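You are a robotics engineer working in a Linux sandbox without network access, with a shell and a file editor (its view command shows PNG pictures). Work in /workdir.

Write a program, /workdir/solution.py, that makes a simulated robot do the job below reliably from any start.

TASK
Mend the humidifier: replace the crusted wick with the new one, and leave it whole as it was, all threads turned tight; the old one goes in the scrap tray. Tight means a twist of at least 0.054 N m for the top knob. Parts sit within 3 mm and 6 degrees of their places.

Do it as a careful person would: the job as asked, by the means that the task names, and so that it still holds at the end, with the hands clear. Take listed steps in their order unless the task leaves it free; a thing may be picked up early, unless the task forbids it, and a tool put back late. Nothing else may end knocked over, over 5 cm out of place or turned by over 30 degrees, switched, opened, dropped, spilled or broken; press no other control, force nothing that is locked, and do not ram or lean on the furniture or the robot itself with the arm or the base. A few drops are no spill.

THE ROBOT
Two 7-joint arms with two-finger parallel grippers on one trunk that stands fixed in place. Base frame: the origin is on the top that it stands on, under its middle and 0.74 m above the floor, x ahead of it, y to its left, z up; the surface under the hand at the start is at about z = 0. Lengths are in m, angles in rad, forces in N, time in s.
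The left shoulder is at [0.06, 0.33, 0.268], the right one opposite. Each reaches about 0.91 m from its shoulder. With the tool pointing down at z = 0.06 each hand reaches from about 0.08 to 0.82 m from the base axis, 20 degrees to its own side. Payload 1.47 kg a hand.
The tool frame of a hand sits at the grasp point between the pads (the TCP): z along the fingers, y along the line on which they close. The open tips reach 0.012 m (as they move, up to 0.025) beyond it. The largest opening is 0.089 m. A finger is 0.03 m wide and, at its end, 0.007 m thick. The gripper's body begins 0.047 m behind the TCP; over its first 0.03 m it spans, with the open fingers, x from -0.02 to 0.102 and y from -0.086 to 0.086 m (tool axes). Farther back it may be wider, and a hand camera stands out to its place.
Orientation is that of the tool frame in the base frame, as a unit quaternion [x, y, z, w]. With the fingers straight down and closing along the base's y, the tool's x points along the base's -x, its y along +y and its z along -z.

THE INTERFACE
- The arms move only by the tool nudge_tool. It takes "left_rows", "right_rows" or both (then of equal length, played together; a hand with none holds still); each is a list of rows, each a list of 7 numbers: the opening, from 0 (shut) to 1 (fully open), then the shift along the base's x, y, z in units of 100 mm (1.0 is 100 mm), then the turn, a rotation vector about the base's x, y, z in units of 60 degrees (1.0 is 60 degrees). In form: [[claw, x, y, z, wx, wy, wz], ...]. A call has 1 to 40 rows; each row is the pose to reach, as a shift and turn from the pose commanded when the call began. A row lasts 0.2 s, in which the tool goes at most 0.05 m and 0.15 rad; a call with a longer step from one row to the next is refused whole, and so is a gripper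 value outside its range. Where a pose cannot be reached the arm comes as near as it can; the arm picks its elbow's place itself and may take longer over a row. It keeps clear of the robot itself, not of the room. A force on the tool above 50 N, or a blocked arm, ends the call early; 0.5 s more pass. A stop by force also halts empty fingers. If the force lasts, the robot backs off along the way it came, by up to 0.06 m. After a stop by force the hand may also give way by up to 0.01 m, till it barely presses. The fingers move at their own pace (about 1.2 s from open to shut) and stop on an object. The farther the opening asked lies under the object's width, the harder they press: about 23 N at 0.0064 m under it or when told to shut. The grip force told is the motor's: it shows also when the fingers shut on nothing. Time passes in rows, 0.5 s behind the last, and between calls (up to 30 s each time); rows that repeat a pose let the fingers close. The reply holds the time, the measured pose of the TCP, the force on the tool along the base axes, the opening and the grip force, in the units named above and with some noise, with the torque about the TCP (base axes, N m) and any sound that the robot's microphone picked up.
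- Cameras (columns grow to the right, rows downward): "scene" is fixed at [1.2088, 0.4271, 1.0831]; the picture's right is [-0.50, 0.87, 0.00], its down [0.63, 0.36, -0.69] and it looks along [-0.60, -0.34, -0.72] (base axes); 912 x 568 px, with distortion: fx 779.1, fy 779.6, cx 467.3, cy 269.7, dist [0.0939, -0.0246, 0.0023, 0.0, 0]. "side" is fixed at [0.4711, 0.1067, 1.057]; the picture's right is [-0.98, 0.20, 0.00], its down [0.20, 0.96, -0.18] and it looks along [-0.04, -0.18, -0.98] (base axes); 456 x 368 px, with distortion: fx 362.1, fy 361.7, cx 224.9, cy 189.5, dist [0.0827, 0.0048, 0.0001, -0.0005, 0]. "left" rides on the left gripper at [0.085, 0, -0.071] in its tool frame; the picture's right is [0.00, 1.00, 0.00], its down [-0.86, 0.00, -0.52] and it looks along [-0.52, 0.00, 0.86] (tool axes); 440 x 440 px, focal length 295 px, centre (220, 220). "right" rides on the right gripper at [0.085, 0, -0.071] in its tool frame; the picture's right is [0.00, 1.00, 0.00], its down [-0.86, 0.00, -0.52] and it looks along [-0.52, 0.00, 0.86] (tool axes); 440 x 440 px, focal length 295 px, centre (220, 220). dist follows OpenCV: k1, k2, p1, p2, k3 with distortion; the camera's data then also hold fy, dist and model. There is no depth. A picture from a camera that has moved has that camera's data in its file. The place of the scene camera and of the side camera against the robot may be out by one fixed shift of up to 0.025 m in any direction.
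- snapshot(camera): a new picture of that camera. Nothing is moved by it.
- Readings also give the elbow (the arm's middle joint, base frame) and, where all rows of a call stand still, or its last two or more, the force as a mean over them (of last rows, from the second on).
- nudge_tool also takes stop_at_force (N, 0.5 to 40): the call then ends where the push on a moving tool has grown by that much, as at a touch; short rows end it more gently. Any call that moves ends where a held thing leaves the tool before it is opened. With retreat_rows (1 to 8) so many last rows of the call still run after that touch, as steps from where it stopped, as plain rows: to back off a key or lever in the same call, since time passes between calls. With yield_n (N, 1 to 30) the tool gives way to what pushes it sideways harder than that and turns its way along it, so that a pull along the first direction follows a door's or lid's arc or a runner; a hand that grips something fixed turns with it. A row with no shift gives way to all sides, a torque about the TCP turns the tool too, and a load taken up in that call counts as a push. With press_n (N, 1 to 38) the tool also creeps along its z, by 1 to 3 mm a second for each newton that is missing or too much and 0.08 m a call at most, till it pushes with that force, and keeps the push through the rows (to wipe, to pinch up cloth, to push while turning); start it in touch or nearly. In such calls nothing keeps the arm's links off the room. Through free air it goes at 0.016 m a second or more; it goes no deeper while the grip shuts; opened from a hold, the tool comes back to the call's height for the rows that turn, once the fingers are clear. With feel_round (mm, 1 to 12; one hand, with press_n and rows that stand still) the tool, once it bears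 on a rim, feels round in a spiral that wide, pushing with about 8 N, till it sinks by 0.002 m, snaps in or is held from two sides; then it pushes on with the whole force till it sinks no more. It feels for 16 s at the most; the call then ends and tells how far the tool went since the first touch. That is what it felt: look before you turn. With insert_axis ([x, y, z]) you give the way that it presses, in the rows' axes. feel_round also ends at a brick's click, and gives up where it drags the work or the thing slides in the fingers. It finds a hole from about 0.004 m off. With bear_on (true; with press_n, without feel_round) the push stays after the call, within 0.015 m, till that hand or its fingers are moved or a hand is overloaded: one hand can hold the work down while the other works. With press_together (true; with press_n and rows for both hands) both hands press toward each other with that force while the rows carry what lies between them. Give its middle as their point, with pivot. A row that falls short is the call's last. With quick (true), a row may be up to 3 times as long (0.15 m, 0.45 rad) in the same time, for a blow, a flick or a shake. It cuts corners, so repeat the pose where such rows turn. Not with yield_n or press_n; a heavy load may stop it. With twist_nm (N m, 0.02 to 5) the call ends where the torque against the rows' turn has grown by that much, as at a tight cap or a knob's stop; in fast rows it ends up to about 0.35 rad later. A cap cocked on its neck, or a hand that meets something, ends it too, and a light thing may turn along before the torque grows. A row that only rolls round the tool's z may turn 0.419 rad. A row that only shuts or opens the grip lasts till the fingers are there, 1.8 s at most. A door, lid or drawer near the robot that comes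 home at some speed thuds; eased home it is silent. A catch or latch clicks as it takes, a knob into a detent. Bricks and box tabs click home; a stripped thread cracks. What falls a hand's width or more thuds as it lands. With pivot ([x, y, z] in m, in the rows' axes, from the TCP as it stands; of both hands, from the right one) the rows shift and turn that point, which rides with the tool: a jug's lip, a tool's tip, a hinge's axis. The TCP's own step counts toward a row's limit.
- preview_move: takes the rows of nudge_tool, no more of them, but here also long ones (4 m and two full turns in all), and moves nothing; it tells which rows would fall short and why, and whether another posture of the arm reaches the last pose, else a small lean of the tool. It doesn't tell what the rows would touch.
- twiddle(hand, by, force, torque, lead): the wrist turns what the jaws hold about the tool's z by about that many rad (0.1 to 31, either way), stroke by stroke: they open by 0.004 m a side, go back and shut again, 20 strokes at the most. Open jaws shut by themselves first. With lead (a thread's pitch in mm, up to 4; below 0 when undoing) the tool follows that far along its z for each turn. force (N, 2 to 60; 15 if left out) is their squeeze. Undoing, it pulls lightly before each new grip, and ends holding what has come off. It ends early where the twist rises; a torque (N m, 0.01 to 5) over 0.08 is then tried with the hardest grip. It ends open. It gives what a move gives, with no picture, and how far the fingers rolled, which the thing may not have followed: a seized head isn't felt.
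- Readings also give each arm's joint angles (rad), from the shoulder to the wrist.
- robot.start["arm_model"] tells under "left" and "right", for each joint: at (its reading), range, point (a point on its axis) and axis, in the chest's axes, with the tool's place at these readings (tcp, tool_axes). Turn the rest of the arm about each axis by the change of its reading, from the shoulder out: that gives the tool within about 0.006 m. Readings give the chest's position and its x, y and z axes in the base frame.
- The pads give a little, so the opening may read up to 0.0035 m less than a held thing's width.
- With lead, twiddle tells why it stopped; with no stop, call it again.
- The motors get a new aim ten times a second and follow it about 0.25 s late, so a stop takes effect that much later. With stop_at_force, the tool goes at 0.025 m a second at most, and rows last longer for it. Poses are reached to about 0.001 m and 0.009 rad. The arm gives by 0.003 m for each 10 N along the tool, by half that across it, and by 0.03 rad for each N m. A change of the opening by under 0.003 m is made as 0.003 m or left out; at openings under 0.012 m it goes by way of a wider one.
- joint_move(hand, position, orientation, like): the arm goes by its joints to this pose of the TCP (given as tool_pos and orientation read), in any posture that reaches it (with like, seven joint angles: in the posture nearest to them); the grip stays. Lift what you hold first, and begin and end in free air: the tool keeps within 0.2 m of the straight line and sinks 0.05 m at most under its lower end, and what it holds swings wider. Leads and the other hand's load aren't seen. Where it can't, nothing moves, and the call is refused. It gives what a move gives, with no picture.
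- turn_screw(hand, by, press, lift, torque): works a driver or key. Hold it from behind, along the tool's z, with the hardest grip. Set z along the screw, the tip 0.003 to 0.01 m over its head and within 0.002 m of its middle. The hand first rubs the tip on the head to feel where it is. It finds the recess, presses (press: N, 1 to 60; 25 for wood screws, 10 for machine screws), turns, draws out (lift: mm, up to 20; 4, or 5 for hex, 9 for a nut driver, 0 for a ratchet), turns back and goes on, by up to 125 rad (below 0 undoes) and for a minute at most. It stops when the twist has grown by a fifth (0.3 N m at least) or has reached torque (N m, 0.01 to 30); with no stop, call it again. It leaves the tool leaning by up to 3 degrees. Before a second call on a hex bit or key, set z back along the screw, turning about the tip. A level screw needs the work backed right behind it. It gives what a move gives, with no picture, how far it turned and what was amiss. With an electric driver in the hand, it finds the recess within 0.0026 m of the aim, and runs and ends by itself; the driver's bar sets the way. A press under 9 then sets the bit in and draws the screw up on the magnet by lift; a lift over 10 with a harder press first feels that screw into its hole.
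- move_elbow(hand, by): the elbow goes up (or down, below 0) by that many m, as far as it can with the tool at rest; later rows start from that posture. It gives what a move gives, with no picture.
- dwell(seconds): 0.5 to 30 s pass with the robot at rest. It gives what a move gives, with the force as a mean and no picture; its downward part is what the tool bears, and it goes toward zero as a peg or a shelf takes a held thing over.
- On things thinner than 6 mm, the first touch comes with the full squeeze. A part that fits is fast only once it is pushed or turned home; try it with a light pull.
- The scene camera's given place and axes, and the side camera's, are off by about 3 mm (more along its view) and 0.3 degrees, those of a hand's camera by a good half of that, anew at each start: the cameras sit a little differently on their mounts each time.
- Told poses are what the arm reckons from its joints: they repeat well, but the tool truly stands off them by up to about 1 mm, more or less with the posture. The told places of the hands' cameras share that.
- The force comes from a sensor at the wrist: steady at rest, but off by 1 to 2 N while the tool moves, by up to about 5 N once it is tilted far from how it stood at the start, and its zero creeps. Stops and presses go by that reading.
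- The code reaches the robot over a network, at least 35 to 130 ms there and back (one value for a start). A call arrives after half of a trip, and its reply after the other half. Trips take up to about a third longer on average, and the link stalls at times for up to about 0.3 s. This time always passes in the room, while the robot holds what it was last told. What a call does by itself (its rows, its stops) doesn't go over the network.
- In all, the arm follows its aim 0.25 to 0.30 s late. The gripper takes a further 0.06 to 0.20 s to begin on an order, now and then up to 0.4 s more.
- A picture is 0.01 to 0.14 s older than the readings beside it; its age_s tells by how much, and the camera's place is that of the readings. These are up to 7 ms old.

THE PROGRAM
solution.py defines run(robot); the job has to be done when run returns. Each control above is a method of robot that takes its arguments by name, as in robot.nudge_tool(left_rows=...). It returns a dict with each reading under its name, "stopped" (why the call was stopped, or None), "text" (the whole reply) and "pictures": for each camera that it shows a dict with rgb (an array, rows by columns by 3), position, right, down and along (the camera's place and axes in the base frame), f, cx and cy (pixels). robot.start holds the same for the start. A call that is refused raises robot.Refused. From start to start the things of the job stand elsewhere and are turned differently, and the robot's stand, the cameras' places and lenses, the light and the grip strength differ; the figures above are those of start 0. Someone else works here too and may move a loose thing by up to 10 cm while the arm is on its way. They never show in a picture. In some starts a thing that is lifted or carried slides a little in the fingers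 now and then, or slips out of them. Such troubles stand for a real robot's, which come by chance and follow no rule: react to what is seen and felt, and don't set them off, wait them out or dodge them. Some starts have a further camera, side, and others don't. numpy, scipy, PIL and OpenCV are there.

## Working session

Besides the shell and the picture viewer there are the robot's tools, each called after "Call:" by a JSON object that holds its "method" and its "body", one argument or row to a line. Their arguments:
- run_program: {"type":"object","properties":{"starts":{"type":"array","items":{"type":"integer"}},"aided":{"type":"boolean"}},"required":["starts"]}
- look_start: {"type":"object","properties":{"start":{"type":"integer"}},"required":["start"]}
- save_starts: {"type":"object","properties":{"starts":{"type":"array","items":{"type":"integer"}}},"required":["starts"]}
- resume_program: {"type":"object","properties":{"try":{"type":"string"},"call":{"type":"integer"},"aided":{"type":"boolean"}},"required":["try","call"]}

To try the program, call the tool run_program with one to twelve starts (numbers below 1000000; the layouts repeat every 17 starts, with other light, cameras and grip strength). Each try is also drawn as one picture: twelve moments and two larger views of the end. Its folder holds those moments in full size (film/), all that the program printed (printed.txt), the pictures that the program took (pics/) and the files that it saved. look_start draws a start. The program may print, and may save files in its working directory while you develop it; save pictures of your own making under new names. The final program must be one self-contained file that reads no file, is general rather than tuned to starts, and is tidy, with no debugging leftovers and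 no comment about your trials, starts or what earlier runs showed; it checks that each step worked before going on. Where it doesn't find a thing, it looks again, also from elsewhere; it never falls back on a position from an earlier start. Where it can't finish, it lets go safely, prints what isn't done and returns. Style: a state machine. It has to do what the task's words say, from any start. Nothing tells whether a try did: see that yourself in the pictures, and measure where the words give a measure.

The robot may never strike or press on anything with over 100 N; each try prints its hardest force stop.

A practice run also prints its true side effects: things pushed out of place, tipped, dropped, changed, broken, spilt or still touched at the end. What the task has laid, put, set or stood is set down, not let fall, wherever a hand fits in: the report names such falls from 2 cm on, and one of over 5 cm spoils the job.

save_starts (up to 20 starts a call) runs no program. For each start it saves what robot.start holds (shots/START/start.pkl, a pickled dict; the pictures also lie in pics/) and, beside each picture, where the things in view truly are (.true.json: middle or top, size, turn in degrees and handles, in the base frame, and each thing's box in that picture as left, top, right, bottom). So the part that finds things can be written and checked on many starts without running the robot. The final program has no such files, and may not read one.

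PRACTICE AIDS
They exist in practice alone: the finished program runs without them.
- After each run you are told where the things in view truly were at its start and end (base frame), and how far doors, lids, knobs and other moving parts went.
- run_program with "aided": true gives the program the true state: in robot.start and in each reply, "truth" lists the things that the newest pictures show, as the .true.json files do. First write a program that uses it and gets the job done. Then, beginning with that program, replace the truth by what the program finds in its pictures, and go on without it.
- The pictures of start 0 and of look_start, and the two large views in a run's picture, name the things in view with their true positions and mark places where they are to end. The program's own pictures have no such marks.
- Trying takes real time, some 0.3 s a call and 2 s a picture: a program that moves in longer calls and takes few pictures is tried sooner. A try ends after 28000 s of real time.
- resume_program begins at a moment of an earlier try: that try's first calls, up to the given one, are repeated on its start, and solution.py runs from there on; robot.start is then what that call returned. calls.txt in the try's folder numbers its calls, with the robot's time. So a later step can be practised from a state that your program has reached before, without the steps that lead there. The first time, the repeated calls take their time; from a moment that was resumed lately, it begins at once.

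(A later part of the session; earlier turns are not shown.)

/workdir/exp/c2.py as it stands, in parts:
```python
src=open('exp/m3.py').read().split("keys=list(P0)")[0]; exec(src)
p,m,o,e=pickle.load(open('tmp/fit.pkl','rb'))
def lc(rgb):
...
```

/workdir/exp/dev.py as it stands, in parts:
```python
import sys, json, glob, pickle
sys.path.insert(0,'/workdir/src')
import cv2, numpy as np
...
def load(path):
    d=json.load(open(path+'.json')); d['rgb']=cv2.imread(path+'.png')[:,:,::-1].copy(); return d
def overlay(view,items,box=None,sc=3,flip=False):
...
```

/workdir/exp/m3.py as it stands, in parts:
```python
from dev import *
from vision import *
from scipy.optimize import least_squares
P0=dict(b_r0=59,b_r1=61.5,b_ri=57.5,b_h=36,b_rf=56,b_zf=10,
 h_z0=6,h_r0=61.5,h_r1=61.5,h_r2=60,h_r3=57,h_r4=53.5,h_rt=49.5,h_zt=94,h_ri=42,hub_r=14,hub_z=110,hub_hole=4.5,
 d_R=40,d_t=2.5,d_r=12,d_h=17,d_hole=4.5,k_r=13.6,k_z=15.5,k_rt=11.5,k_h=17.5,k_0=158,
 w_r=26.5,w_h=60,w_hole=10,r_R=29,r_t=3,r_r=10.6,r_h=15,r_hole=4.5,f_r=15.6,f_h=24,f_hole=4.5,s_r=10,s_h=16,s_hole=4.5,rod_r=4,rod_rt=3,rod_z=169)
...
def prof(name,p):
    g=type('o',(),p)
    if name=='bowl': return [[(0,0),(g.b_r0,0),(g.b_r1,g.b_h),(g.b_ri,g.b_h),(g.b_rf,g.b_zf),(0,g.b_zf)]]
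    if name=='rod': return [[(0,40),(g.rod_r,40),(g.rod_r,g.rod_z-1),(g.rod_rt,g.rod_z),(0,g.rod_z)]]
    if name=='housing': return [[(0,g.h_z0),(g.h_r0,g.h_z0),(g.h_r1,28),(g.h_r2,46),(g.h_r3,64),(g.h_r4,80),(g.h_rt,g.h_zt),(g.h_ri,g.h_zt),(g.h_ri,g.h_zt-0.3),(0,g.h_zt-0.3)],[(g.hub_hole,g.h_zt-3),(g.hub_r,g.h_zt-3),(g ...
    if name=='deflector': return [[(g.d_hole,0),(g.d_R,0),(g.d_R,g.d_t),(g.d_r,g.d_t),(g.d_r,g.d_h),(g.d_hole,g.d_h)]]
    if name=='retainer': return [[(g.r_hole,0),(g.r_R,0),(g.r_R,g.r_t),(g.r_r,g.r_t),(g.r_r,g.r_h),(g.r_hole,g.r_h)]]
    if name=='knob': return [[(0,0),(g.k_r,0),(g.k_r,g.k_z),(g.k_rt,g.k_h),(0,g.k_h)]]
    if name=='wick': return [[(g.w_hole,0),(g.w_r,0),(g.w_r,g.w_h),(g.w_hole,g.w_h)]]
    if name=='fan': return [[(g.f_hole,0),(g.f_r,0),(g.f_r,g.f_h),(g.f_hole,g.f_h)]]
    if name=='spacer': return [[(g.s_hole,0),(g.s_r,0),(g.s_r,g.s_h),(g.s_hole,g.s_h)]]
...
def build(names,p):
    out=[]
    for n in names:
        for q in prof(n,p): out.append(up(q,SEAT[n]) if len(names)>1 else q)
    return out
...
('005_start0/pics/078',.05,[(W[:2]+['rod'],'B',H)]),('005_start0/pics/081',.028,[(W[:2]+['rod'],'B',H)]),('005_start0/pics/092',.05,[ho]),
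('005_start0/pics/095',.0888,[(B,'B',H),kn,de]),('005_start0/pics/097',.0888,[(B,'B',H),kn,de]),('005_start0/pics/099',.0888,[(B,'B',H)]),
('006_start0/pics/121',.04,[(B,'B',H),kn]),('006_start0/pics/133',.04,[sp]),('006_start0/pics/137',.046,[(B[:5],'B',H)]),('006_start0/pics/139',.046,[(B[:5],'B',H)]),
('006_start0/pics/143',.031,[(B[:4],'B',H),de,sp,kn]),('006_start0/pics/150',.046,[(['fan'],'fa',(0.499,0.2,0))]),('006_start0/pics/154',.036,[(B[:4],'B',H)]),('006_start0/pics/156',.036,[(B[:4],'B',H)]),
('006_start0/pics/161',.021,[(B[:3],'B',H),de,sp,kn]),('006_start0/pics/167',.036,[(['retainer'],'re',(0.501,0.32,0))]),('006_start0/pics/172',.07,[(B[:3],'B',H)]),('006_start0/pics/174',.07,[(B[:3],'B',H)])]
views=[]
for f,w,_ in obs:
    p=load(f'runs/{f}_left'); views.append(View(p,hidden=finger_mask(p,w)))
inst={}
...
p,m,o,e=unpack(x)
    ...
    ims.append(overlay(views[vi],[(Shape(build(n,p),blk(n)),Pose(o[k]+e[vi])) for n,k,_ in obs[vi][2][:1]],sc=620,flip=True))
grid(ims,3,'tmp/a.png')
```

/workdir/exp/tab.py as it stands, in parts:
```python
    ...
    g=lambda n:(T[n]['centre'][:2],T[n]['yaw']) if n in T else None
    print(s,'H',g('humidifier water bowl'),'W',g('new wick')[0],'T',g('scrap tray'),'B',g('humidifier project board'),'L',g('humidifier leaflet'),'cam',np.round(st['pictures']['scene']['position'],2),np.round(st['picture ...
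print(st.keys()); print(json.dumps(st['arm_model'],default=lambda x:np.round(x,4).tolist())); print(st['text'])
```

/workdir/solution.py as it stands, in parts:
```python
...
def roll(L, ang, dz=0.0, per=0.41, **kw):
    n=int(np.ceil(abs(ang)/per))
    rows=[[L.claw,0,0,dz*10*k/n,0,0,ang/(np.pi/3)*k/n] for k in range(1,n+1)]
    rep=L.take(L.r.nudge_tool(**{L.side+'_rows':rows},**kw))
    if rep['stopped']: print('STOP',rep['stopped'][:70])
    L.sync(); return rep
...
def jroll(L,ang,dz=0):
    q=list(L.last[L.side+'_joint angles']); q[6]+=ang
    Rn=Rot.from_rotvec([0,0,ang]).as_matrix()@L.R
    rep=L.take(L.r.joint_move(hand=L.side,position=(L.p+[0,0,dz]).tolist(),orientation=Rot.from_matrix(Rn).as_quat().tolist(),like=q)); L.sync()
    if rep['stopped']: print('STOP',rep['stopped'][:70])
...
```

```bash
cd /workdir
cp src/vision.py exp/vision_old.py
cat > src/vision.py <<'E'
"""Replaces the crusted wick of a humidifier.

One arm, the one away from the leaflet, unscrews the knob, lifts the parts off the rod one by one and parks
them, sets the old wick in the scrap tray, threads the new wick and the parts back on, and tightens the knob.
Things are found by fitting their outlines to the hand camera's pictures, before every grasp and insertion.
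"""
from dataclasses import dataclass
from functools import lru_cache

import cv2
import numpy as np
from scipy.spatial.transform import Rotation

UP = np.array([0.0, 0.0, 1.0])
EYE = np.eye(3)


# ---------------------------------------------------------------- geometry

def turn(vector):
    return Rotation.from_rotvec(vector).as_matrix()


def rotvec(matrix):
    return Rotation.from_matrix(matrix).as_rotvec()


def unit(v):
    return v / (np.linalg.norm(v, axis=-1, keepdims=True) + 1e-12)


def wrap(angle, period=2 * np.pi):
    return (angle + period / 2) % period - period / 2


def heading(angle):
    return np.stack([np.cos(angle), np.sin(angle), np.zeros_like(angle)], -1)


def apart(a, b):
    """The level distance between points."""
    return np.linalg.norm((a - b)[..., :2], axis=-1)


def lattice(xs, ys, z=0.0):
    x, y = np.meshgrid(xs, ys, indexing="ij")
    return np.stack([x, y, np.full_like(x, z)], -1)


class Pose:
    """A place and its axes; for a part, the middle of its foot with z along its hole."""

    def __init__(self, position, axes=EYE):
        self.position, self.axes = np.array(position, float), axes

    def to_world(self, points):
        return points @ self.axes.T + self.position

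    def to_local(self, points):
        return (points - self.position) @ self.axes

    def shifted(self, shift):
        return Pose(self.position + shift, self.axes)

    def at_height(self, z):
        return Pose([*self.position[:2], z], self.axes)

    def turned(self, vector, about):
        rotation = turn(vector)
        return Pose(about + rotation @ (self.position - about), rotation @ self.axes)

    def then(self, other):
        return Pose(self.to_world(other.position), self.axes @ other.axes)

    def inverse(self):
        return Pose(-self.position @ self.axes, self.axes.T)

    @property
    def lean(self):
        return np.arccos(np.clip(self.axes[2, 2], -1, 1))


# ---------------------------------------------------------------- pictures

class View:
    """A picture, the pose of its camera (x right, y down, z along) and the pixels that are to be ignored."""

    def __init__(self, picture, camera=None, hidden=None, mat_tone=None):
        if camera is None:
            axes = np.column_stack([picture["right"], picture["down"], picture["along"]])
            camera = Pose(picture["position"], Rotation.from_matrix(axes).as_matrix())
        self.camera, self.mat_tone = camera, mat_tone
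        self.smooth = cv2.GaussianBlur(picture["rgb"].astype(np.float32), (0, 0), 0.7)
        self.height, self.width = self.smooth.shape[:2]
        self.hidden = np.zeros((self.height, self.width), bool) if hidden is None else hidden
        self.focal = np.array([picture["f"], picture.get("fy", picture["f"])], float)
        self.centre = np.array([picture["cx"], picture["cy"]], float) - 0.5
        self.dist = np.array(picture.get("dist", np.zeros(5)), float)
        level = cv2.GaussianBlur(np.sqrt(self.smooth + 10), (0, 0), 0.8)
        dx, dy = cv2.Sobel(level, -1, 1, 0, ksize=1), cv2.Sobel(level, -1, 0, 1, ksize=1)
        self.slopes = np.dstack([(dx * dx).sum(2), (dx * dy).sum(2), (dy * dy).sum(2)])

    def project(self, points):
        local = self.camera.to_local(points)
        xy = local[..., :2] / np.maximum(local[..., 2:], 1e-5)
        if self.dist.any():
            k1, k2, p1, p2, k3 = self.dist
            x, y = xy[..., 0], xy[..., 1]
            r2 = np.minimum(x * x + y * y, 1.5)
            gain = 1 + r2 * (k1 + r2 * (k2 + r2 * k3))
            xy = np.stack([x * gain + 2 * p1 * x * y + p2 * (r2 + 2 * x * x),
                           y * gain + 2 * p2 * x * y + p1 * (r2 + 2 * y * y)], -1)
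        return np.clip(xy * self.focal + self.centre, -9000, 9000)

    def shows(self, pixels):
        col, row = np.rint(pixels[..., 0]).astype(int), np.rint(pixels[..., 1]).astype(int)
        inside = (col >= 3) & (col < self.width - 3) & (row >= 3) & (row < self.height - 3)
        return inside & ~self.hidden[np.clip(row, 0, self.height - 1), np.clip(col, 0, self.width - 1)]

    def hide(self, points):
        """Ignores the pixels that the hull of these points covers."""
        mask = np.zeros(self.hidden.shape, np.uint8)
        cv2.fillConvexPoly(mask, cv2.convexHull(np.rint(self.project(points)).astype(np.int32)), 1)
        self.hidden = self.hidden | (cv2.dilate(mask, np.ones((7, 7), np.uint8)) > 0)

    @staticmethod
    def sample(image, pixels):
        flat = pixels.reshape(-1, 2).astype(np.float32)
        count = len(flat)
        flat = np.pad(flat, ((0, 1024 - count % 1024), (0, 0))).reshape(-1, 1024, 2)
        values = cv2.remap(image, flat, None, cv2.INTER_LINEAR, borderMode=cv2.BORDER_REPLICATE)
        return values.reshape((-1,) + image.shape[2:])[:count].reshape(pixels.shape[:-1] + image.shape[2:])

    def tones(self, pixels):
        """Redness, blueness and brightness as logarithms, so that light and colour cast only add to them."""
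        red, green, blue = np.moveaxis(np.log(self.sample(self.smooth, pixels) + 6), -1, 0)
        return np.stack([red - green, blue - green, (red + green + blue) / 3], -1)

    def likeness(self, points, colour):
        """How like the colour (0 to 1) the picture is at each point, and whether the point shows."""
        pixels = self.project(points)
        middle, spread = colour
        off = (self.tones(pixels) - self.mat_tone - middle) / spread
        shown = self.shows(pixels)
        return np.exp(-0.5 * (off ** 2).sum(-1)) * shown, shown

    def normals(self, points, tangents):
        pixels = self.project(points)
        along = unit(self.project(points + 1e-4 * tangents) - pixels)
        return pixels, np.column_stack([-along[:, 1], along[:, 0]])

    def best_shift(self, pixels, normals, reach):
        """The shift (px) that lays an outline best on edges of its own direction."""
        steps = np.arange(-reach, reach + 0.1, 1.5)
        shifts = lattice(steps, steps)[..., :2].reshape(-1, 2)
        every = len(pixels) // 200 + 1
        (nx, ny), slopes = normals[::every].T, self.sample(self.slopes, pixels[::every] + shifts[:, None])
        across = slopes[..., 0] * nx * nx + 2 * slopes[..., 1] * nx * ny + slopes[..., 2] * ny * ny
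        along = slopes[..., 0] + slopes[..., 2] - across
        strength = np.sqrt(np.maximum(across - 6 * along, 0))
        score = (strength / (strength + 0.6)).mean(1) * (1 - 0.1 * (shifts ** 2).sum(1) / reach ** 2)
        return shifts[score.argmax()]

    def edges_near(self, pixels, normals, reach):
        """The offset (px) along each normal to the likeliest colour edge, and that edge's strength."""
        steps = np.arange(-reach - 1.5, reach + 1.51, 0.5)
        across = np.column_stack([normals[:, 1], -normals[:, 0]])
        line = pixels[:, None] + steps[None, :, None] * normals[:, None]
        colour = sum(self.sample(self.smooth, line + k * across[:, None]) for k in (-1, 0, 1)) / 3
        level = np.sqrt(colour + 10)
        slope = np.linalg.norm(level[:, 2:] - level[:, :-2], axis=2)
        plain = np.linalg.norm(colour[:, 2:] - colour[:, :-2], axis=2)
        peak = (plain[:, 1:-1] >= plain[:, :-2]) & (plain[:, 1:-1] > plain[:, 2:])
        where = steps[2:-2]
        merit = np.sqrt(slope[:, 1:-1]) * peak * np.exp(-0.5 * (where / (0.8 * reach)) ** 2)
        best, rows = merit.argmax(1), np.arange(len(pixels))
        before, at, after = plain[rows, best], plain[rows, best + 1], plain[rows, best + 2]
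        fine = 0.25 * (before - after) / np.minimum(before - 2 * at + after, -1e-6)
        return where[best] + np.clip(fine, -0.25, 0.25), slope[rows, best + 1] * peak[rows, best]


class Shape:
    """A solid of revolution about z, from closed anticlockwise (radius, height) profiles in mm.

    Blockers hide edges and show none of their own; wires are further edges, as points and tangents in m.
    """

    CELL = 0.00025

    def __init__(self, profiles, blockers=(), wires=None):
        self.profiles = [np.array(p, float) / 1000 for p in profiles]
        self.blockers = [np.array(p, float) / 1000 for p in blockers]
        self.wires = wires
        self.radius, self.height = np.vstack(self.profiles + self.blockers).max(0)
        self.solid = self.raster(self.profiles)
        self.cover = self.raster(self.profiles + self.blockers)

    def raster(self, profiles):
        grid = np.zeros((int(self.height / self.CELL) + 3, int(self.radius / self.CELL) + 3), np.uint8)
        for profile in profiles:
            cv2.fillPoly(grid, [np.rint(profile / self.CELL).astype(np.int32)], 1)
        return cv2.erode(grid, np.ones((3, 3), np.uint8)) > 0

    def in_sight(self, points, eye, grid):
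        rays = unit(eye - points)
        far = np.hypot(2 * self.radius, self.height)
        steps = np.concatenate([np.arange(0.0003, 0.012, 0.0006), np.arange(0.012, far, 0.0015)])
        march = points[:, None] + steps[None, :, None] * rays[:, None]
        col = np.rint(np.hypot(march[..., 0], march[..., 1]) / self.CELL).astype(int)
        row = np.rint(march[..., 2] / self.CELL).astype(int)
        inside = (row >= 0) & (row < grid.shape[0]) & (col < grid.shape[1])
        return ~(inside & grid[np.clip(row, 0, grid.shape[0] - 1), np.minimum(col, grid.shape[1] - 1)]).any(1)

    def outline(self, eye, spacing):
        """Points and tangents of the rims and silhouettes that show from `eye`, in the shape's own frame."""
        off_axis, bearing = np.hypot(eye[0], eye[1]) + 1e-9, np.arctan2(eye[1], eye[0])
        points, tangents = [], []
        for profile in self.profiles:
            sides = np.roll(profile, -1, 0) - profile
            outward = unit(np.column_stack([sides[:, 1], -sides[:, 0]]))
            for i, (r, z) in enumerate(profile):
                if r > 0:
                    phi = np.linspace(0, 2 * np.pi, max(12, int(2 * np.pi * r / spacing)), endpoint=False)
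                    lit = [n[0] * (off_axis * np.cos(phi) - r) + n[1] * (eye[2] - z) > 0
                           for n in (outward[i - 1], outward[i])]
                    sharp = outward[i - 1] @ outward[i] < 0.8
                    phi = phi[(lit[0] != lit[1]) | (lit[0] & sharp)] + bearing
                    points.append(r * heading(phi) + z * UP)
                    tangents.append(heading(phi + np.pi / 2))
                n = outward[i]
                cosine = (r * n[0] - n[1] * (eye[2] - z)) / (n[0] * off_axis) if n[0] > 0.05 else 2
                if abs(cosine) < 1:
                    count = int(np.linalg.norm(sides[i]) / spacing)
                    rz = profile[i] + np.outer((np.arange(count) + 0.5) / max(count, 1), sides[i])
                    for phi in bearing + np.arccos(cosine) * np.array([-1, 1]):
                        points.append(np.outer(rz[:, 0], heading(phi)) + np.outer(rz[:, 1], UP))
                        tangents.append(np.tile(unit(sides[i, 0] * heading(phi) + sides[i, 1] * UP), (count, 1)))
        points, tangents = np.vstack(points), np.vstack(tangents)
        seen = self.in_sight(points, eye, self.cover)
        points, tangents = points[seen], tangents[seen]
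        if self.wires is not None:
            every = max(1, int(spacing / 0.001))
            wire, along = self.wires[0][::every], self.wires[1][::every]
            seen = self.in_sight(wire, eye, self.solid)
            points, tangents = np.vstack([points, wire[seen]]), np.vstack([tangents, along[seen]])
        return points, tangents

    def outline_in(self, view, pose):
        """The edges that the view shows, some 3 pixels apart, in the shape's own frame."""
        eye = pose.to_local(view.camera.position)
        points, tangents = self.outline(eye, 3 * np.linalg.norm(eye - UP * self.height / 2) / view.focal[0])
        shown = view.shows(view.project(pose.to_world(points)))
        return points[shown], tangents[shown]

    def hull(self):
        corners = np.vstack(self.profiles + self.blockers)
        ring = heading(np.linspace(0, 2 * np.pi, 24, endpoint=False))
        return (corners[:, :1, None] * ring + corners[:, 1:, None] * UP).reshape(-1, 3)


def fit(scene, spread, slack=9):
    """Finds the values for which `scene(values)`, a list of (view, shape, pose), lies on the pictures' edges.

    The values start at zero, are expected within `spread`, and the outlines within `slack` pixels.
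    Returns the values and the share of the outlines that found an edge.
    """
    values, spread = np.zeros(len(spread)), np.array(spread)
    for reach in (4, 3, 2):
        marks = []
        for view, shape, pose in scene(values):
            points, tangents = shape.outline_in(view, pose)
            if len(points) < 12:
                return values, 0.0
            pixels, normals = view.normals(pose.to_world(points), tangents @ pose.axes.T)
            if slack:
                pixels = pixels + view.best_shift(pixels, normals, slack)
            offset, strength = view.edges_near(pixels, normals, reach)
            marks.append((points, pixels + normals * offset[:, None], normals, strength))

        def misses(trial):
            return np.concatenate([((view.project(pose.to_world(points)) - edges) * normals).sum(1)
                                   for (view, _, pose), (points, edges, normals, _) in zip(scene(trial), marks)])

        strength = np.concatenate([mark[3] for mark in marks])
        trust = np.clip(strength, 0, 0.8) * (strength > 0.2)
        miss = misses(values)
        slopes = np.column_stack([(misses(values + 0.01 * step) - miss) / 0.01 for step in np.diag(spread)])
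        step = np.zeros(len(values))
        for scale in np.geomspace(40 if slack else reach, reach / 3, 7):
            weight = trust / (1 + ((miss + slopes @ step) / scale) ** 2) ** 2
            step = np.linalg.solve((slopes.T * weight) @ slopes + np.eye(len(values)),
                                   -(slopes.T * weight) @ miss - values / spread)
        values, slack = values + step * spread, 0
    return values, float(np.mean((np.abs(miss + slopes @ step) < 0.9) & (strength > 0.2)))


def fit_pose(view, shape, guess, shift, tilt=(0, 0, 0), axes=EYE, slack=9):
    """Refines a pose that may be off by `shift` (m) along and `tilt` (rad) about the given axes."""
    middle = guess.to_world(UP * shape.height / 2)

    def pose(values):
        return guess.turned(axes @ values[3:], middle).shifted(axes @ values[:3])

    values, share = fit(lambda values: [(view, shape, pose(values))], np.add([*shift, *tilt], 1e-7), slack)
    return pose(values), share


def colour_peaks(view, colour, inner, outer, places, count=3):
    """The places of a lattice where the `inner` points have the colour and the `outer` ones lack it."""
    like, shown = view.likeness(places[:, :, None] + inner, colour)
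    inside = like.sum(-1) / np.maximum(shown.sum(-1), 0.6 * len(inner))
    like, shown = view.likeness(places[:, :, None] + outer, colour)
    score = (inside - like.sum(-1) / np.maximum(shown.sum(-1), 1)).astype(np.float32)
    peaks = np.argwhere((score >= cv2.dilate(score, np.ones((5, 5), np.uint8))) & (score > 0.08))
    return sorted(((score[i, j], places[i, j]) for i, j in peaks), key=lambda peak: -peak[0])[:count]
E
cat > exp/m4.py <<'E'
# refit of profile dims (incl. fan blades) with TCP-based camera positions
from dev import *
sys.path.insert(0,'exp')
from vision_old import *
from scipy.optimize import least_squares
src=open('exp/m3.py').read()
src=src.replace("from vision import *","").replace("from dev import *","")
src=src.replace("h_zt=94,","h_zt=94.5,h_zi=97.5,b_r2=61,").replace("(g.h_ri,g.h_zt),(g.h_ri,g.h_zt-0.3),(0,g.h_zt-0.3)","(g.h_ri,g.h_zi),(g.h_ri,g.h_zi-2),(0,g.h_zi-2)")
src=src.replace("(g.b_r0,0),(g.b_r1,g.b_h)","(g.b_r0,0),(g.b_r2,8),(g.b_r1,g.b_h)").replace("k_z=15.5","k_z=14")
src=src.replace("views.append(View(p,","p['position']=np.array(p['position'])-[-.0016,.00025,-.0001]; views.append(View(p,")
src=src.replace("ims=[]","raise SystemExit\n")
exec(src)
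E
cd /workdir && time python3 exp/m4.py
```

```text
5 [0.24, 0.25, 0.39, 0.24, 0.2, 0.27, 0.24, 0.31, 0.21, 0.28, 0.86, 0.26, 0.26, 0.25, 0.18, 0.18, 0.22, 0.19, 0.18, 0.32, 0.26, 0.16, 0.13, 0.19, 0.18, 0.22, 0.42, 0.3, 0.21, 0.19, 0.27, 0.21, 0.21, 0.35, 0.26, 0.21, 0.19, 0.19, 0.15, 0.21]
3 [0.19, 0.16, 0.27, 0.2, 0.17, 0.18, 0.19, 0.23, 0.17, 0.27, 0.48, 0.19, 0.19, 0.16, 0.16, 0.2, 0.19, 0.16, 0.11, 0.24, 0.19, 0.15, 0.16, 0.19, 0.15, 0.17, 0.23, 0.28, 0.17, 0.17, 0.24, 0.16, 0.18, 0.15, 0.22, 0.16, 0.17, 0.19, 0.13, 0.17]
2 [0.18, 0.15, 0.25, 0.21, 0.16, 0.18, 0.18, 0.22, 0.17, 0.28, 0.42, 0.19, 0.17, 0.14, 0.14, 0.19, 0.19, 0.15, 0.09, 0.23, 0.16, 0.14, 0.16, 0.16, 0.15, 0.17, 0.21, 0.27, 0.2, 0.16, 0.25, 0.15, 0.17, 0.13, 0.2, 0.15, 0.14, 0.18, 0.13, 0.17]
2 [0.17, 0.14, 0.24, 0.21, 0.16, 0.18, 0.18, 0.2, 0.16, 0.27, 0.4, 0.18, 0.17, 0.13, 0.14, 0.2, 0.19, 0.15, 0.09, 0.22, 0.17, 0.14, 0.17, 0.18, 0.15, 0.17, 0.2, 0.27, 0.19, 0.17, 0.24, 0.15, 0.17, 0.13, 0.2, 0.15, 0.17, 0.18, 0.13, 0.16]
{'b_r0': 60.7, 'b_r1': 62.0, 'b_ri': 57.8, 'b_h': 35.6, 'b_rf': 56.9, 'b_zf': 7.6, 'h_z0': 5.7, 'h_r0': 62.0, 'h_r1': 61.9, 'h_r2': 60.2, 'h_r3': 57.5, 'h_r4': 54.4, 'h_rt': 50.0, 'h_zt': 94.7, 'h_zi': 96.7, 'b_r2': 62.1, 'h_ri': 41.8, 'hub_r': 14.0, 'hub_z': 109.4, 'hub_hole': 4.3, 'd_R': 40.0, 'd_t': 2.1, 'd_r': 11.8, 'd_h': 16.0, 'd_hole': 4.0, 'k_r': 13.8, 'k_z': 12.4, 'k_rt': 11.0, 'k_h': 16.5, 'k_0': 158.0, 'w_r': 27.0, 'w_h': 59.5, 'w_hole': 9.8, 'r_R': 29.1, 'r_t': 2.1, 'r_r': 10.7, 'r_h': 14.4, 'r_hole': 4.3, 'f_r': 15.8, 'f_h': 23.3, 'f_hole': 4.2, 's_r': 10.0, 's_h': 15.1, 's_hole': 4.4, 'rod_r': 3.9, 'rod_rt': 3.0, 'rod_z': 168.9}
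mount [-0.87  -0.003 -3.931 -0.298 -0.066 -0.906]
{'A': array([479.064,   1.607,   9.   ]), 'A2': array([479.389,   1.962,   9.   ]), 'B': array([479.379,   2.114,   9.   ]), 'kn': array([599.741,  89.942,   9.   ]), 'de': array([680.97 ,  50.075,   9.   ]), 'ho': array([620.06 , 249.333,   0.   ]), 'sp': array([610.275, -50.285,   9.   ]), 'fa': array([500.05 , 199.506,   0.   ]), 're': array([501.119, 319.098,   0.   ])}
[[0.1, 0.2, 0.1], [-0.3, -0.2, -0.0], [0.0, -0.3, -0.2], [0.1, 0.2, 0.0], [0.0, 0.2, 0.0], [-0.0, -0.0, -0.1], [-0.1, -0.1, 0.1], [-0.0, -0.0, 0.0], [0.1, 0.0, 0.4], [-0.0, 0.0, 0.1], [0.2, 0.1, 0.1], [-0.0, -0.1, 0.0], [0.0, -0.0, -0.1], [0.3, -0.1, 0.2], [0.1, -0.3, 0.1], [0.1, -0.3, 0.1], [-0.0, -0.0, 0.2], [0.0, 0.1, 0.0], [-0.1, -0.1, -0.4], [0.1, -0.2, -0.1], [-0.0, 0.2, -0.1], [0.0, -0.0, 0.1], [-0.3, 0.6, -0.6], [0.1, 0.1, -0.1], [-0.1, 0.0, 0.0], [0.0, -0.0, -0.1], [-0.0, 0.1, 0.1], [-0.0, -0.1, 0.2]]
real	0m34.274s
user	0m42.317s
sys	0m0.683s
```

```bash
cd /workdir && cat > exp/m5.py <<'E'
from dev import *
from vision_old import *
from scipy.optimize import least_squares
p,m,o,e=pickle.load(open('tmp/fit.pkl','rb'))
obs=[('006_start0/pics/150',.046,o['fa']+e[21])]+[(f,w,o['B']+e[i]+[0,0,.083]) for f,w,i in (('005_start0/pics/095',.0888,13),('005_start0/pics/097',.0888,14),('005_start0/pics/099',.0888,15),('006_start0/pics/121',.04,16),('006_start0/pics/137',.046,18),('006_start0/pics/139',.046,19))]
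views=[]
for f,w,_ in obs:
    q=load(f'runs/{f}_left'); q['position']=np.array(q['position'])-[-.0016,.00025,-.0001]; views.append(View(q,m,finger_mask(q,w)))
def blades(g,yaw):
    z0,al,a0,b0,a1,b1,R=g; t=np.linspace(0.08,.8,10); t2=np.linspace(.25,.75,6)
    c=np.array([[15.8,-a0],[R,-a1],[R,b1],[15.8,b0]]); P=[];T=[]
    for i,j,tt in ((0,1,t),(3,2,t),(1,2,t2)):
        P.append(c[i]+np.outer(tt,c[j]-c[i])); T.append(np.tile(c[j]-c[i],(len(tt),1)))
    P=np.vstack(P);T=np.vstack(T); M=np.array([[1,0,0],[0,np.cos(al),np.sin(al)]])
    P=(P@M+[0,0,z0])/1000; T=unit(T@M)
    return np.vstack([P@turn([0,0,yaw+k*2*np.pi/7]).T for k in range(7)]),np.vstack([T@turn([0,0,yaw+k*2*np.pi/7]).T for k in range(7)])
hub=Shape([[(4.2,0),(15.8,0),(15.8,23.3),(4.2,23.3)]])
best=None
for al in (-.5,.5):
  for z0 in (4,6,8,10):
    g=np.array([z0,al,5,5,10,10,38.]); tot=0; ys=[]
    for v,(_,_,pos) in zip(views,obs):
        sc=[]
        for yaw in np.arange(0,.9,.03):
            P,T=blades(g,yaw); px,nr=v.normals(P+pos,T); off,st=v.edges_near(px,nr,3); sc.append((np.minimum(st,1)*v.shows(px)*np.exp(-off**2/8)).mean())
        tot+=max(sc); ys.append(np.argmax(sc)*.03)
    print(al,z0,round(tot,2),np.round(ys,2))
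    if best is None or tot>best[0]: best=(tot,g,ys)
x=np.r_[best[1],best[2]]
for reach in (6,4,3,2,2):
    data=[]
    for i,(v,(_,_,pos)) in enumerate(zip(views,obs)):
        P,T=blades(x[:7],x[7+i]); px,nr=v.normals(P+pos,T); off,st=v.edges_near(px,nr,reach); ok=(st>.25)&v.shows(px)&hub.in_sight(P,v.position-pos,hub.solid); data.append((ok,px+nr*off[:,None],nr))
    f=lambda x:np.concatenate([(((v.project(blades(x[:7],x[7+i])[0]+obs[i][2])-d[1])*d[2]).sum(1))[d[0]] for i,(v,d) in enumerate(zip(views,data))])
    x=least_squares(f,x,loss='cauchy',f_scale=reach/3).x; print(x,np.median(np.abs(f(x))))
ims=[]
for i in (0,1,4,6):
    sh=Shape([[(4.2,0),(15.8,0),(15.8,23.3),(4.2,23.3)]],[[(15,0),(39,0),(39,11),(15,11)]],blades(x[:7],x[7+i])); 
    import vision_old; sys.modules['vision']=vision_old
    ims.append(overlay(views[i],[(sh,Pose(obs[i][2]))],sc=480,flip=True))
grid(ims,4,'tmp/a.png')
E
sed -i "s#^sys.path.insert(0,'/workdir/src')#sys.path[:0]=['/workdir/src','/workdir/exp']#" exp/dev.py; python3 exp/m5.py
```

```text
-0.5 4 3.68 [0.9  0.87 0.9  0.09 0.   0.03 0.03]
-0.5 6 3.63 [0.81 0.42 0.78 0.81 0.81 0.81 0.78]
-0.5 8 3.15 [0.69 0.45 0.78 0.6  0.81 0.69 0.72]
-0.5 10 3.13 [0.54 0.42 0.48 0.48 0.45 0.54 0.48]
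0.5 4 4.25 [0.39 0.42 0.45 0.48 0.42 0.45 0.36]
0.5 6 4.28 [0.39 0.42 0.36 0.42 0.39 0.45 0.45]
0.5 8 3.39 [0.57 0.42 0.45 0.87 0.39 0.63 0.63]
0.5 10 3.05 [0.09 0.42 0.03 0.45 0.9  0.15 0.12]
[ 5.443  0.419  4.797  4.82  11.44   9.915 38.592  0.413  0.414  0.402  0.41   0.413  0.418  0.416] 0.4914131940188622
[ 5.377  0.404  4.636  4.996 11.354 10.106 38.575  0.406  0.407  0.404  0.402  0.41   0.4    0.398] 0.43574677848191357
[ 5.409  0.395  4.516  5.071 11.287 10.127 38.552  0.403  0.404  0.401  0.399  0.407  0.395  0.394] 0.3685831599094036
[ 5.524  0.388  4.566  4.998 11.337  9.937 38.543  0.405  0.407  0.399  0.401  0.409  0.396  0.397] 0.3003586585436874
[ 5.565  0.386  4.6    4.934 11.447  9.844 38.544  0.407  0.41   0.402  0.403  0.412  0.399  0.399] 0.3104223539870743
```

View /workdir/tmp/a.png

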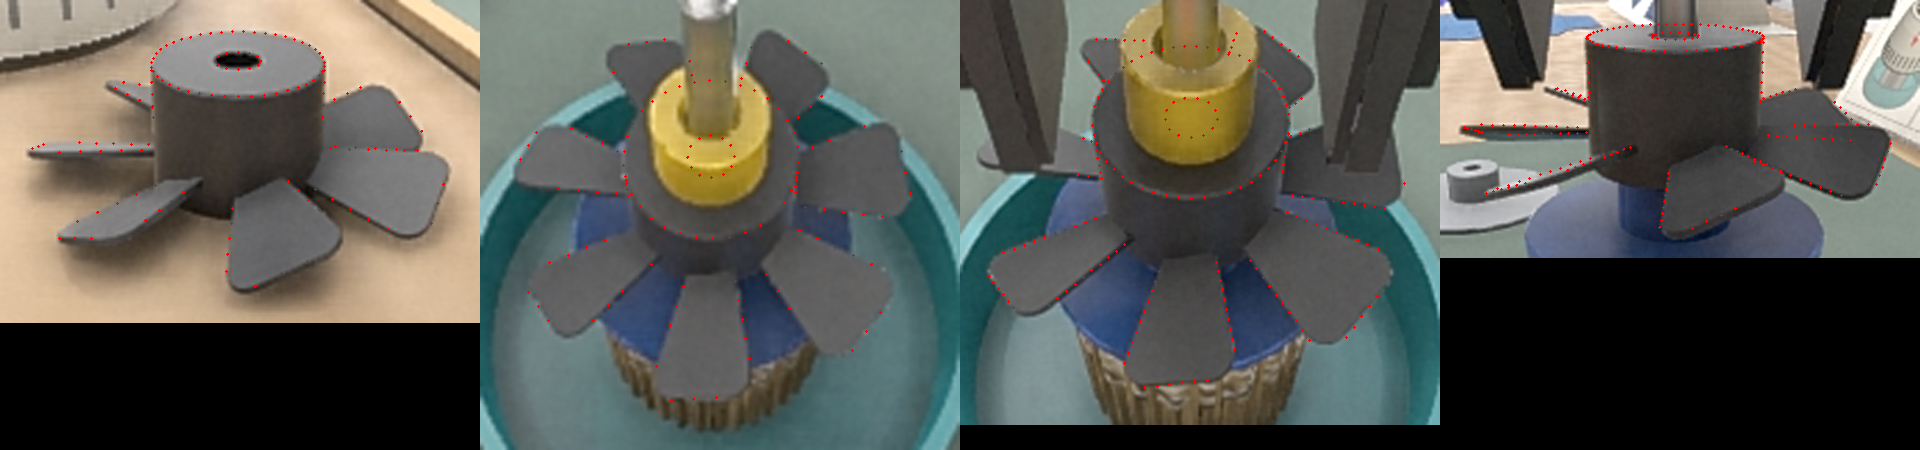

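```bash
cd /workdir && python3 - <<'E'
s=open('src/vision.py').read()
s=s.replace('''"""The shift (px) that lays an outline best on edges of its own direction."""''','''"""The shift (px) that lays an outline best on edges of its own direction, and how well it does."""''')
s=s.replace("        return shifts[score.argmax()]\n","        return shifts[score.argmax()], score.max()\n")
s=s.replace("view.best_shift(pixels, normals, slack)\n","view.best_shift(pixels, normals, slack)[0]\n")
s=s.replace('''    def hull(self):''','''    def filling(self, count):
        """Points spread through the solid."""
        rows, cols = np.nonzero(self.solid)
        weights = np.cumsum(cols + 1.0)
        pick = np.searchsorted(weights, (np.arange(count) + 0.5) / count * weights[-1])
        return self.CELL * (cols[pick, None] * heading(2.4 * np.arange(count)) + rows[pick, None] * UP)

    def hull(self):''')
open('src/vision.py','w').write(s)
E
cat > src/parts.py <<'E'


# ---------------------------------------------------------------- the things

def colour(middle, spread):
    """A colour as View.tones gives it, relative to the board's green mat."""
    return np.array(middle), np.array(spread)


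MAT = colour((0, 0, 0), (0.04, 0.035, 0.5))
WOOD = colour((0.29, -0.17, 0.3), (0.045, 0.06, 0.4))
RED = colour((0.95, -0.05, 0), (0.25, 0.12, 0.6))
TEAL = colour((-0.45, 0.11, -0.2), (0.19, 0.06, 0.6))
WHITE = colour((0.135, 0.035, 0.5), (0.045, 0.045, 0.45))
GREY = colour((0.1, 0.1, 0.1), (0.04, 0.035, 0.45))
BLACK = colour((0.14, 0.07, -0.6), (0.055, 0.055, 0.5))
YELLOW = colour((0.29, -0.75, -0.1), (0.09, 0.25, 0.6))
BLUE = colour((-0.12, 0.48, -0.25), (0.14, 0.17, 0.6))
BROWN = colour((0.29, -0.26, -0.7), (0.09, 0.13, 0.55))


@dataclass(frozen=True, eq=False)
class Part:
    name: str
    shape: Shape
    colour: tuple
    seat: float = 0.0       # its foot over the bowl's foot, when mounted
    width: float = 0.0      # where the fingers take it
    grip: float = 0.0       # the fingers' lowest corner over its foot
    tilts: tuple = ()       # the hand's leans (degrees) at which it clears the rod
    entry: float = 0.0      # where the rod enters it, over its foot


def tube(hole, radius, height):
    return [(hole, 0), (radius, 0), (radius, height), (hole, height)]


def flanged(hole, radius, thickness, hub, height):
    return [(hole, 0), (radius, 0), (radius, thickness), (hub, thickness), (hub, height), (hole, height)]


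def fan_blades():
    """The straight edges of the seven pitched blades, as points 1 mm apart and their tangents."""
    points, tangents = [], []
    pitched = turn([0.386, 0, 0])
    for start, end in (((17.5, -5.2), (34, -9.5)), ((17.5, 5.2), (34, 9.5)), ((38.5, -6), (38.5, 6))):
        line = np.linspace([*start, 0], [*end, 0], int(np.linalg.norm(np.subtract(end, start)))) @ pitched.T
        for k in range(7):
            spun = (line + 5.6 * UP) @ turn(UP * k * 2 * np.pi / 7).T / 1000
            points.append(spun)
            tangents.append(np.tile(unit(spun[-1] - spun[0]), (len(spun), 1)))
    return np.vstack(points), np.vstack(tangents)


ROD_TOP = 0.169
ROD = [(0, 30), (3.9, 30), (3.9, 168), (3, 169), (0, 169)]
BOWL = Part("bowl", Shape([[(0, 0), (60.7, 0), (62, 3), (62, 35.6), (57.8, 35.6), (57, 7.6), (0, 7.6)]]), TEAL)
OLD_WICK = Part("old wick", Shape([tube(9.8, 27, 59.5)]), BROWN, 0.008, 0.052, 0.038, (40,))
NEW_WICK = Part("new wick", OLD_WICK.shape, WHITE, 0.008, 0.052, 0.038, (40,))
RETAINER = Part("retainer", Shape([flanged(4.3, 29.1, 2.1, 10.7, 14.4)]), BLUE, 0.068, 0.0213, 0.0035, (40,))
FAN = Part("fan", Shape([tube(4.2, 15.8, 23.3)], [tube(15, 39, 11)], fan_blades()), BLACK, 0.083, 0.0312, 0.012, (40,))
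SPACER = Part("spacer", Shape([tube(4.4, 10, 15.1)]), YELLOW, 0.107, 0.02, 0.0035, (0, 12, 25))
HOUSING = Part("housing", Shape([[(0, 5.7), (62, 5.7), (61.9, 28), (60.2, 46), (57.5, 64), (54.4, 80), (50, 94.7),
                                  (41.8, 96.7), (41.8, 94.7), (0, 94.7)],
                                 [(4.3, 92), (14, 92), (14, 109.4), (4.3, 109.4)]]),
               WHITE, 0.030, 0.028, 0.099, (0, 12, 25), entry=0.094)
DEFLECTOR = Part("deflector", Shape([flanged(4, 40, 2.1, 11.8, 16)]), GREY, 0.140, 0.024, 0.005, (0, 12, 25))
KNOB = Part("knob", Shape([[(0, 0), (13.8, 0), (13.8, 12.4), (11, 16.5), (0, 16.5)]]), TEAL, 0.158, 0.0277, 0.0035, (0,))
MOUNTED = (RETAINER, FAN, SPACER, HOUSING, DEFLECTOR, KNOB)

BOARD_TOP = 0.009
TRAY_FLOOR, TRAY_RIM = 0.013, 0.031
TRAY_HALF = np.array([0.065, 0.055, 0.0])


def seated(part, lower=0.0):
    """The part's profiles and blockers (mm) at its seat, over a foot that lies `lower` (m) above the bowl's."""
    lift = [0, part.seat - lower]
    return [[(p + lift) * 1000 for p in group] for group in (part.shape.profiles, part.shape.blockers)]


@lru_cache(maxsize=None)
def humidifier(stack):
    """The bowl and rod with these parts on; the loose-fitting inner parts only hide edges."""
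    profiles, blockers = [ROD], []
    for part in (BOWL, *stack):
        solid, rest = seated(part)
        (profiles if part in (BOWL, HOUSING, DEFLECTOR, KNOB) else blockers).extend(solid)
        blockers.extend(rest)
    return Part("humidifier", Shape(profiles, blockers), WHITE if HOUSING in stack else TEAL)


@lru_cache(maxsize=None)
def colour_points(part):
    """Points that have the part's colour, and points just around it, in its own frame."""
    radius, height = part.shape.radius, part.shape.height
    inner = part.shape.filling(40)
    if part.name == "humidifier":
        inner = inner[(inner[:, 2] > 0.036) == (part.colour is WHITE)]
        height = inner[:, 2].max()
    ring = (radius + 0.008) * heading(np.linspace(0, 2 * np.pi, 12, endpoint=False))
    return inner, np.vstack([ring, ring + UP * height])


@dataclass
class Sighting:
    pose: Pose
    edges: float
    tint: float

    @property
    def score(self):
        return self.edges * min(1.0, self.tint / 0.3)

    @property
    def sure(self):
        return self.edges > 0.5 and self.tint > 0.15


def best_spin(view, shape, guess, slack):
    """The guess, turned about its own axis so that the fan's blades lie best on the picture."""
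    def merit(pose):
        points, tangents = shape.outline_in(view, pose)
        if len(points) < 12:
            return 0.0
        return view.best_shift(*view.normals(pose.to_world(points), tangents @ pose.axes.T), slack)[1]

    return max((guess.then(Pose(np.zeros(3), turn(UP * k * 0.09))) for k in range(-5, 5)), key=merit)


def sight(view, part, guess, shift=(0.006, 0.006, 0.0007), tilt=(0.003, 0.003, 0), axes=EYE, slack=9):
    """Fits the part near the guess; by default it stands upright on a surface of known height."""
    if part.shape.wires is not None:
        guess, tilt = best_spin(view, part.shape, guess, slack), (*tilt[:2], 0.1)
    pose, edges = fit_pose(view, part.shape, guess, shift, tilt, axes, slack)
    like, shown = view.likeness(pose.to_world(colour_points(part)[0]), part.colour)
    return Sighting(pose, edges, like.sum() / max(shown.sum(), 1) if shown.any() else edges)


def search(view, part, guess, span):
    """The best sighting of the part, standing as in the guess, within `span` (m) of it; None if there is none."""
    steps = np.arange(-span, span, max(0.005, part.shape.radius / 5))
    inner, outer = (points @ guess.axes.T for points in colour_points(part))
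    peaks = colour_peaks(view, part.colour, inner, outer, lattice(steps, steps) + guess.position)
    found = [sight(view, part, Pose(place, guess.axes), (0.012, 0.012, 0.002), slack=12) for _, place in peaks]
    return max((sighting for sighting in found if sighting.sure), key=lambda sighting: sighting.score, default=None)


def search_tray(views, around, span):
    """The scrap tray's pose from its red, within `span` (m) of a point; None if the views don't show it."""
    steps = np.arange(-span, span, 0.004)
    cells = lattice(steps, steps) + [*around[:2], TRAY_RIM - 0.006]
    red, other = np.zeros(cells.shape[:2]), np.zeros(cells.shape[:2])
    for view in views:
        like, shown = view.likeness(cells, RED)
        red, other = red + (like > 0.1), other + (shown & (like <= 0.1))
    votes = np.sign(2 * red - other).astype(np.float32)
    stencil = lattice(*[np.arange(-24, 25) * 0.004] * 2)
    best, pose = 0.45, None
    for yaw in np.radians(np.arange(-90, 90, 10)):
        beyond = (np.abs(stencil @ turn(UP * yaw)) - TRAY_HALF)[..., :2].max(-1)
        kernel = ((beyond < 0) * 1.0 - 0.5 * ((beyond >= 0) & (beyond < 0.012))) / np.sum(beyond < 0)
        score = cv2.filter2D(votes, -1, kernel, borderType=cv2.BORDER_CONSTANT)
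        i, j = np.unravel_index(score.argmax(), score.shape)
        if score[i, j] > best:
            best, pose = score[i, j], Pose([*cells[i, j, :2], TRAY_FLOOR], turn(UP * yaw))
    return pose


# ---------------------------------------------------------------- the bench

def mat_tone(view):
    """The mat's tone in this camera: the commonest greenish one in front of the robot."""
    pixels = view.project(lattice(np.arange(0.25, 0.75, 0.005), np.arange(-0.18, 0.18, 0.005), BOARD_TOP))
    tones = view.tones(pixels[view.shows(pixels)])
    tries = lattice(np.arange(-0.24, 0.07, 0.01), np.arange(-0.26, 0.07, 0.01))[..., :2].reshape(-1, 2)
    near = np.linalg.norm(tones[::3, None, :2] - tries, axis=2) < 0.025
    return np.median(tones[::3][near[:, near.sum(0).argmax()]], 0)


class Bench:
    """The board, the bare table beside it and the leaflet that stands on its other side."""

    CELL = 0.005
    RIM = 0.008
    LEAFLET_TOP = 0.27
    LEAFLET_SLOPE = 2.0

    def __init__(self, views):
        self.cells = lattice(np.arange(0, 1, self.CELL), np.arange(-0.5, 0.5, self.CELL))
        mat, _ = self.marked(views, self.cells + UP * BOARD_TOP, MAT)
        count, labels, stats, _ = cv2.connectedComponentsWithStats(mat.astype(np.uint8))
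        if count < 2:
            raise Stuck("the board is not to be seen")
        corners = self.cells[labels == 1 + stats[1:, cv2.CC_STAT_AREA].argmax()][:, :2]
        middle, sides, angle = cv2.minAreaRect(corners.astype(np.float32))
        yaw = wrap(np.radians(angle) + (np.pi / 2 if sides[1] > sides[0] else 0), np.pi)
        self.board = Pose([*middle, BOARD_TOP], turn(UP * yaw))
        self.half = np.array([max(sides), min(sides)]) / 2 + self.RIM
        wood, _ = self.marked(views, self.cells, WOOD)
        table = (wood | (self.beyond_board(self.cells) < 0.03)).astype(np.uint8)
        self.to_edge = cv2.distanceTransform(table, cv2.DIST_L2, 5) * self.CELL
        strips = {side: self.strip(side, views) for side in (1, -1)}
        self.free_side = min(strips, key=lambda side: strips[side][1].mean())
        self.leaflet = self.posts(*strips[-self.free_side])

    @staticmethod
    def marked(views, points, tone):
        """Where any of the views shows the colour at a lattice of points, and where any shows them at all."""
        likes, shown = zip(*(view.likeness(points, tone) for view in views))
        found = cv2.medianBlur((np.max(likes, 0) > 0.12).astype(np.uint8), 5)
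        return found > 0, np.any(shown, 0)

    def strip(self, side, views):
        """A lattice on the table beside a long edge of the board, and where something covers it."""
        along = np.arange(-self.half[0] - 0.1, self.half[0] + 0.2, self.CELL)
        out = side * (self.half[1] + np.arange(0.01, 0.17, self.CELL))
        points = self.board.to_world(lattice(along, out, -BOARD_TOP))
        wood, shown = self.marked(views, points, WOOD)
        return points, shown & ~wood

    def posts(self, points, covered):
        """The leaning leaflet as upright cylinders (x, y, radius, top)."""
        top = np.minimum(self.LEAFLET_SLOPE * self.CELL * np.cumsum(covered, 1), self.LEAFLET_TOP)
        posts = np.dstack([points[..., :2], np.full(top.shape, 0.008), top])[::4, ::4]
        return posts[covered[::4, ::4]]

    def beyond_board(self, points):
        return (np.abs(self.board.to_local(points))[..., :2] - self.half).max(-1)

    def surface(self, points):
        """The points, put down on the board or the table."""
        return points * [1, 1, 0] + UP * BOARD_TOP * (self.beyond_board(points) < 0)[..., None]
E
cat > exp/t_survey.py <<'E'
from dev import *
import time
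src=open('src/vision.py').read()+open('src/parts.py').read()
exec(src)
import vision_old
class Stuck(Exception): pass
def truths(s):
    T={}
    for f in glob.glob(f'shots/{s}/pics/*.true.json'):
        d=json.load(open(f))
        for t in (d if isinstance(d,list) else d['things']): T[t['name']]=t
    return T
ims=[]
for s in range(17):
    T=truths(s); t0=time.process_time(); views=[]
    for cam in ('left','right'):
        p=load(f'shots/{s}/pics/000_{cam}'); v=View(p,hidden=vision_old.finger_mask(p,.089)); v.mat_tone=mat_tone(v); views.append(v)
    b=Bench(views); t1=time.process_time()
    tr=search_tray(views,b.board.position,0.42); t2=time.process_time()
    out=''
    for part,n in ((humidifier((OLD_WICK,*MOUNTED)),'humidifier water bowl'),(NEW_WICK,'new wick')):
        for v in views:
            f=search(v,part,Pose(b.board.position),0.33)
            out+=' | none' if f is None else ' | %s e%.2f t%.2f'%((f.pose.position[:2]-T[n]['centre'][:2]).__mul__(1000).round(0),f.edges,f.tint)
    B=T.get('humidifier project board'); 
    print(s,'side',b.free_side,'half',b.half.round(3),None if B is None else (b.board.position[:2]-B['centre'][:2]).round(3),'tray',None if tr is None or 'scrap tray' not in T else (tr.position[:2]-T['scrap tray']['centre'][:2]).round(3),out,'t %.2f %.2f %.2f'%(t1-t0,t2-t1,time.process_time()-t2))
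    im=np.dstack([np.clip(b.to_edge*1500,0,255)]*3).astype(np.uint8); im[b.beyond_board(b.cells)<0]//=np.array([2,1,2],np.uint8)
    for x,y,r,h in b.leaflet: cv2.circle(im,(int((y+.5)/.005),int(x/.005)),1,(0,int(h*900),255),-1)
    L=T.get('humidifier leaflet')
    if L: cv2.polylines(im,[np.int32(cv2.boxPoints((((L['centre'][1]+.5)/.005,L['centre'][0]/.005),(.193/.005,.42/.005),-L['yaw'])))],True,(255,0,0))
    ims.append(cv2.resize(im[::-1,::-1],None,fx=1.5,fy=1.5))
grid(ims,6,'tmp/a.png')
E
python3 exp/t_survey.py
```

```text
0 side 1 half [0.273 0.163] [ 0.017 -0.001] tray [ 0.002 -0.001]  | [ 157. -242.] e0.60 t0.81 | none | none | [-2.  0.] e0.87 t0.68 t 0.29 0.04 0.44
1 side 1 half [0.298 0.166] None tray [0.    0.006]  | [-0.  5.] e0.93 t0.69 | [-3. -6.] e0.92 t0.60 | [0. 1.] e0.92 t0.67 | [-0. -5.] e0.81 t0.61 t 0.19 0.05 0.43
2 side -1 half [0.237 0.162] [ 0.061 -0.002] tray None  | [ 2. -1.] e0.89 t0.41 | [-0. -1.] e0.85 t0.38 | [ 3. -1.] e0.96 t0.65 | [2. 2.] e0.88 t0.56 t 0.21 0.05 0.46
3 side 1 half [0.297 0.164] None tray [-0.001 -0.   ]  | [2. 1.] e0.95 t0.49 | [-3. -3.] e0.93 t0.63 | [351. -92.] e0.88 t0.71 | [-2. -3.] e0.87 t0.66 t 0.21 0.04 0.44
4 side 1 half [0.293 0.161] [-0.001 -0.003] tray [-0.    -0.001]  | [-2. -1.] e0.89 t0.85 | [-0. -2.] e0.95 t0.69 | [-0. -2.] e0.92 t0.54 | none t 0.17 0.04 0.45
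5 side 1 half [0.298 0.163] [-0.002 -0.002] tray [-0.002  0.   ]  | [-1.  1.] e0.89 t0.75 | [-0.  1.] e0.93 t0.72 | [ 0. -1.] e0.78 t0.49 | [2. 1.] e0.87 t0.51 t 0.21 0.05 0.44
6 side -1 half [0.244 0.163] [0.054 0.   ] tray None  | none | none | [ 3. -1.] e0.91 t0.66 | [-0. -2.] e0.96 t0.58 t 0.22 0.05 0.47
7 side 1 half [0.299 0.162] [-0.002 -0.   ] tray [-0. -0.]  | none | [1. 0.] e0.94 t0.53 | [-6.  7.] e0.69 t0.54 | none t 0.20 0.05 0.47
8 side 1 half [0.29  0.163] [ 0.007 -0.001] tray [ 0.003 -0.001]  | [1. 2.] e0.95 t0.62 | none | none | [-2. -1.] e0.93 t0.41 t 0.18 0.05 0.48
9 side -1 half [0.248 0.161] [0.046 0.002] tray [0.004 0.001]  | none | none | [ 2. -1.] e0.97 t0.54 | none t 0.24 0.05 0.48
10 side -1 half [0.218 0.161] [0.08  0.003] tray [0.002 0.003]  | [1. 3.] e0.92 t0.40 | [1. 1.] e0.84 t0.40 | [3. 3.] e0.94 t0.57 | [2. 3.] e0.99 t0.60 t 0.20 0.05 0.46
11 side 1 half [0.297 0.163] None tray [-0.     0.004]  | [-1.  6.] e0.95 t0.65 | [-4.  2.] e0.96 t0.69 | [1. 5.] e0.81 t0.59 | [-3.  1.] e0.95 t0.46 t 0.18 0.05 0.44
12 side 1 half [0.297 0.162] [-0.003  0.   ] tray [ 0.001 -0.001]  | none | [-1. -2.] e0.94 t0.68 | [  35. -164.] e0.51 t0.73 | none t 0.21 0.05 0.45
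13 side 1 half [0.294 0.162] [0.001 0.001] tray [ 0.01  -0.008]  | none | [-0.  1.] e0.95 t0.47 | [1. 1.] e0.90 t0.51 | none t 0.19 0.05 0.46
14 side 1 half [0.299 0.163] [-0.002 -0.002] tray [-0.001 -0.003]  | none | [ 3. -0.] e0.94 t0.72 | [-1. -2.] e0.97 t0.51 | [3. 1.] e0.91 t0.55 t 0.19 0.05 0.45
15 side 1 half [0.299 0.163] [ 0.001 -0.003] tray [ 0.    -0.004]  | [-4. -3.] e0.92 t0.56 | [ 1. -3.] e0.94 t0.53 | [-4. -4.] e0.91 t0.81 | [ 2. -3.] e0.91 t0.61 t 0.21 0.05 0.46
16 side 1 half [0.295 0.164] [-0.003  0.001] tray [ 0.    -0.003]  | [0. 2.] e0.95 t0.55 | none | none | [ 3. -1.] e0.85 t0.64 t 0.19 0.05 0.43
```

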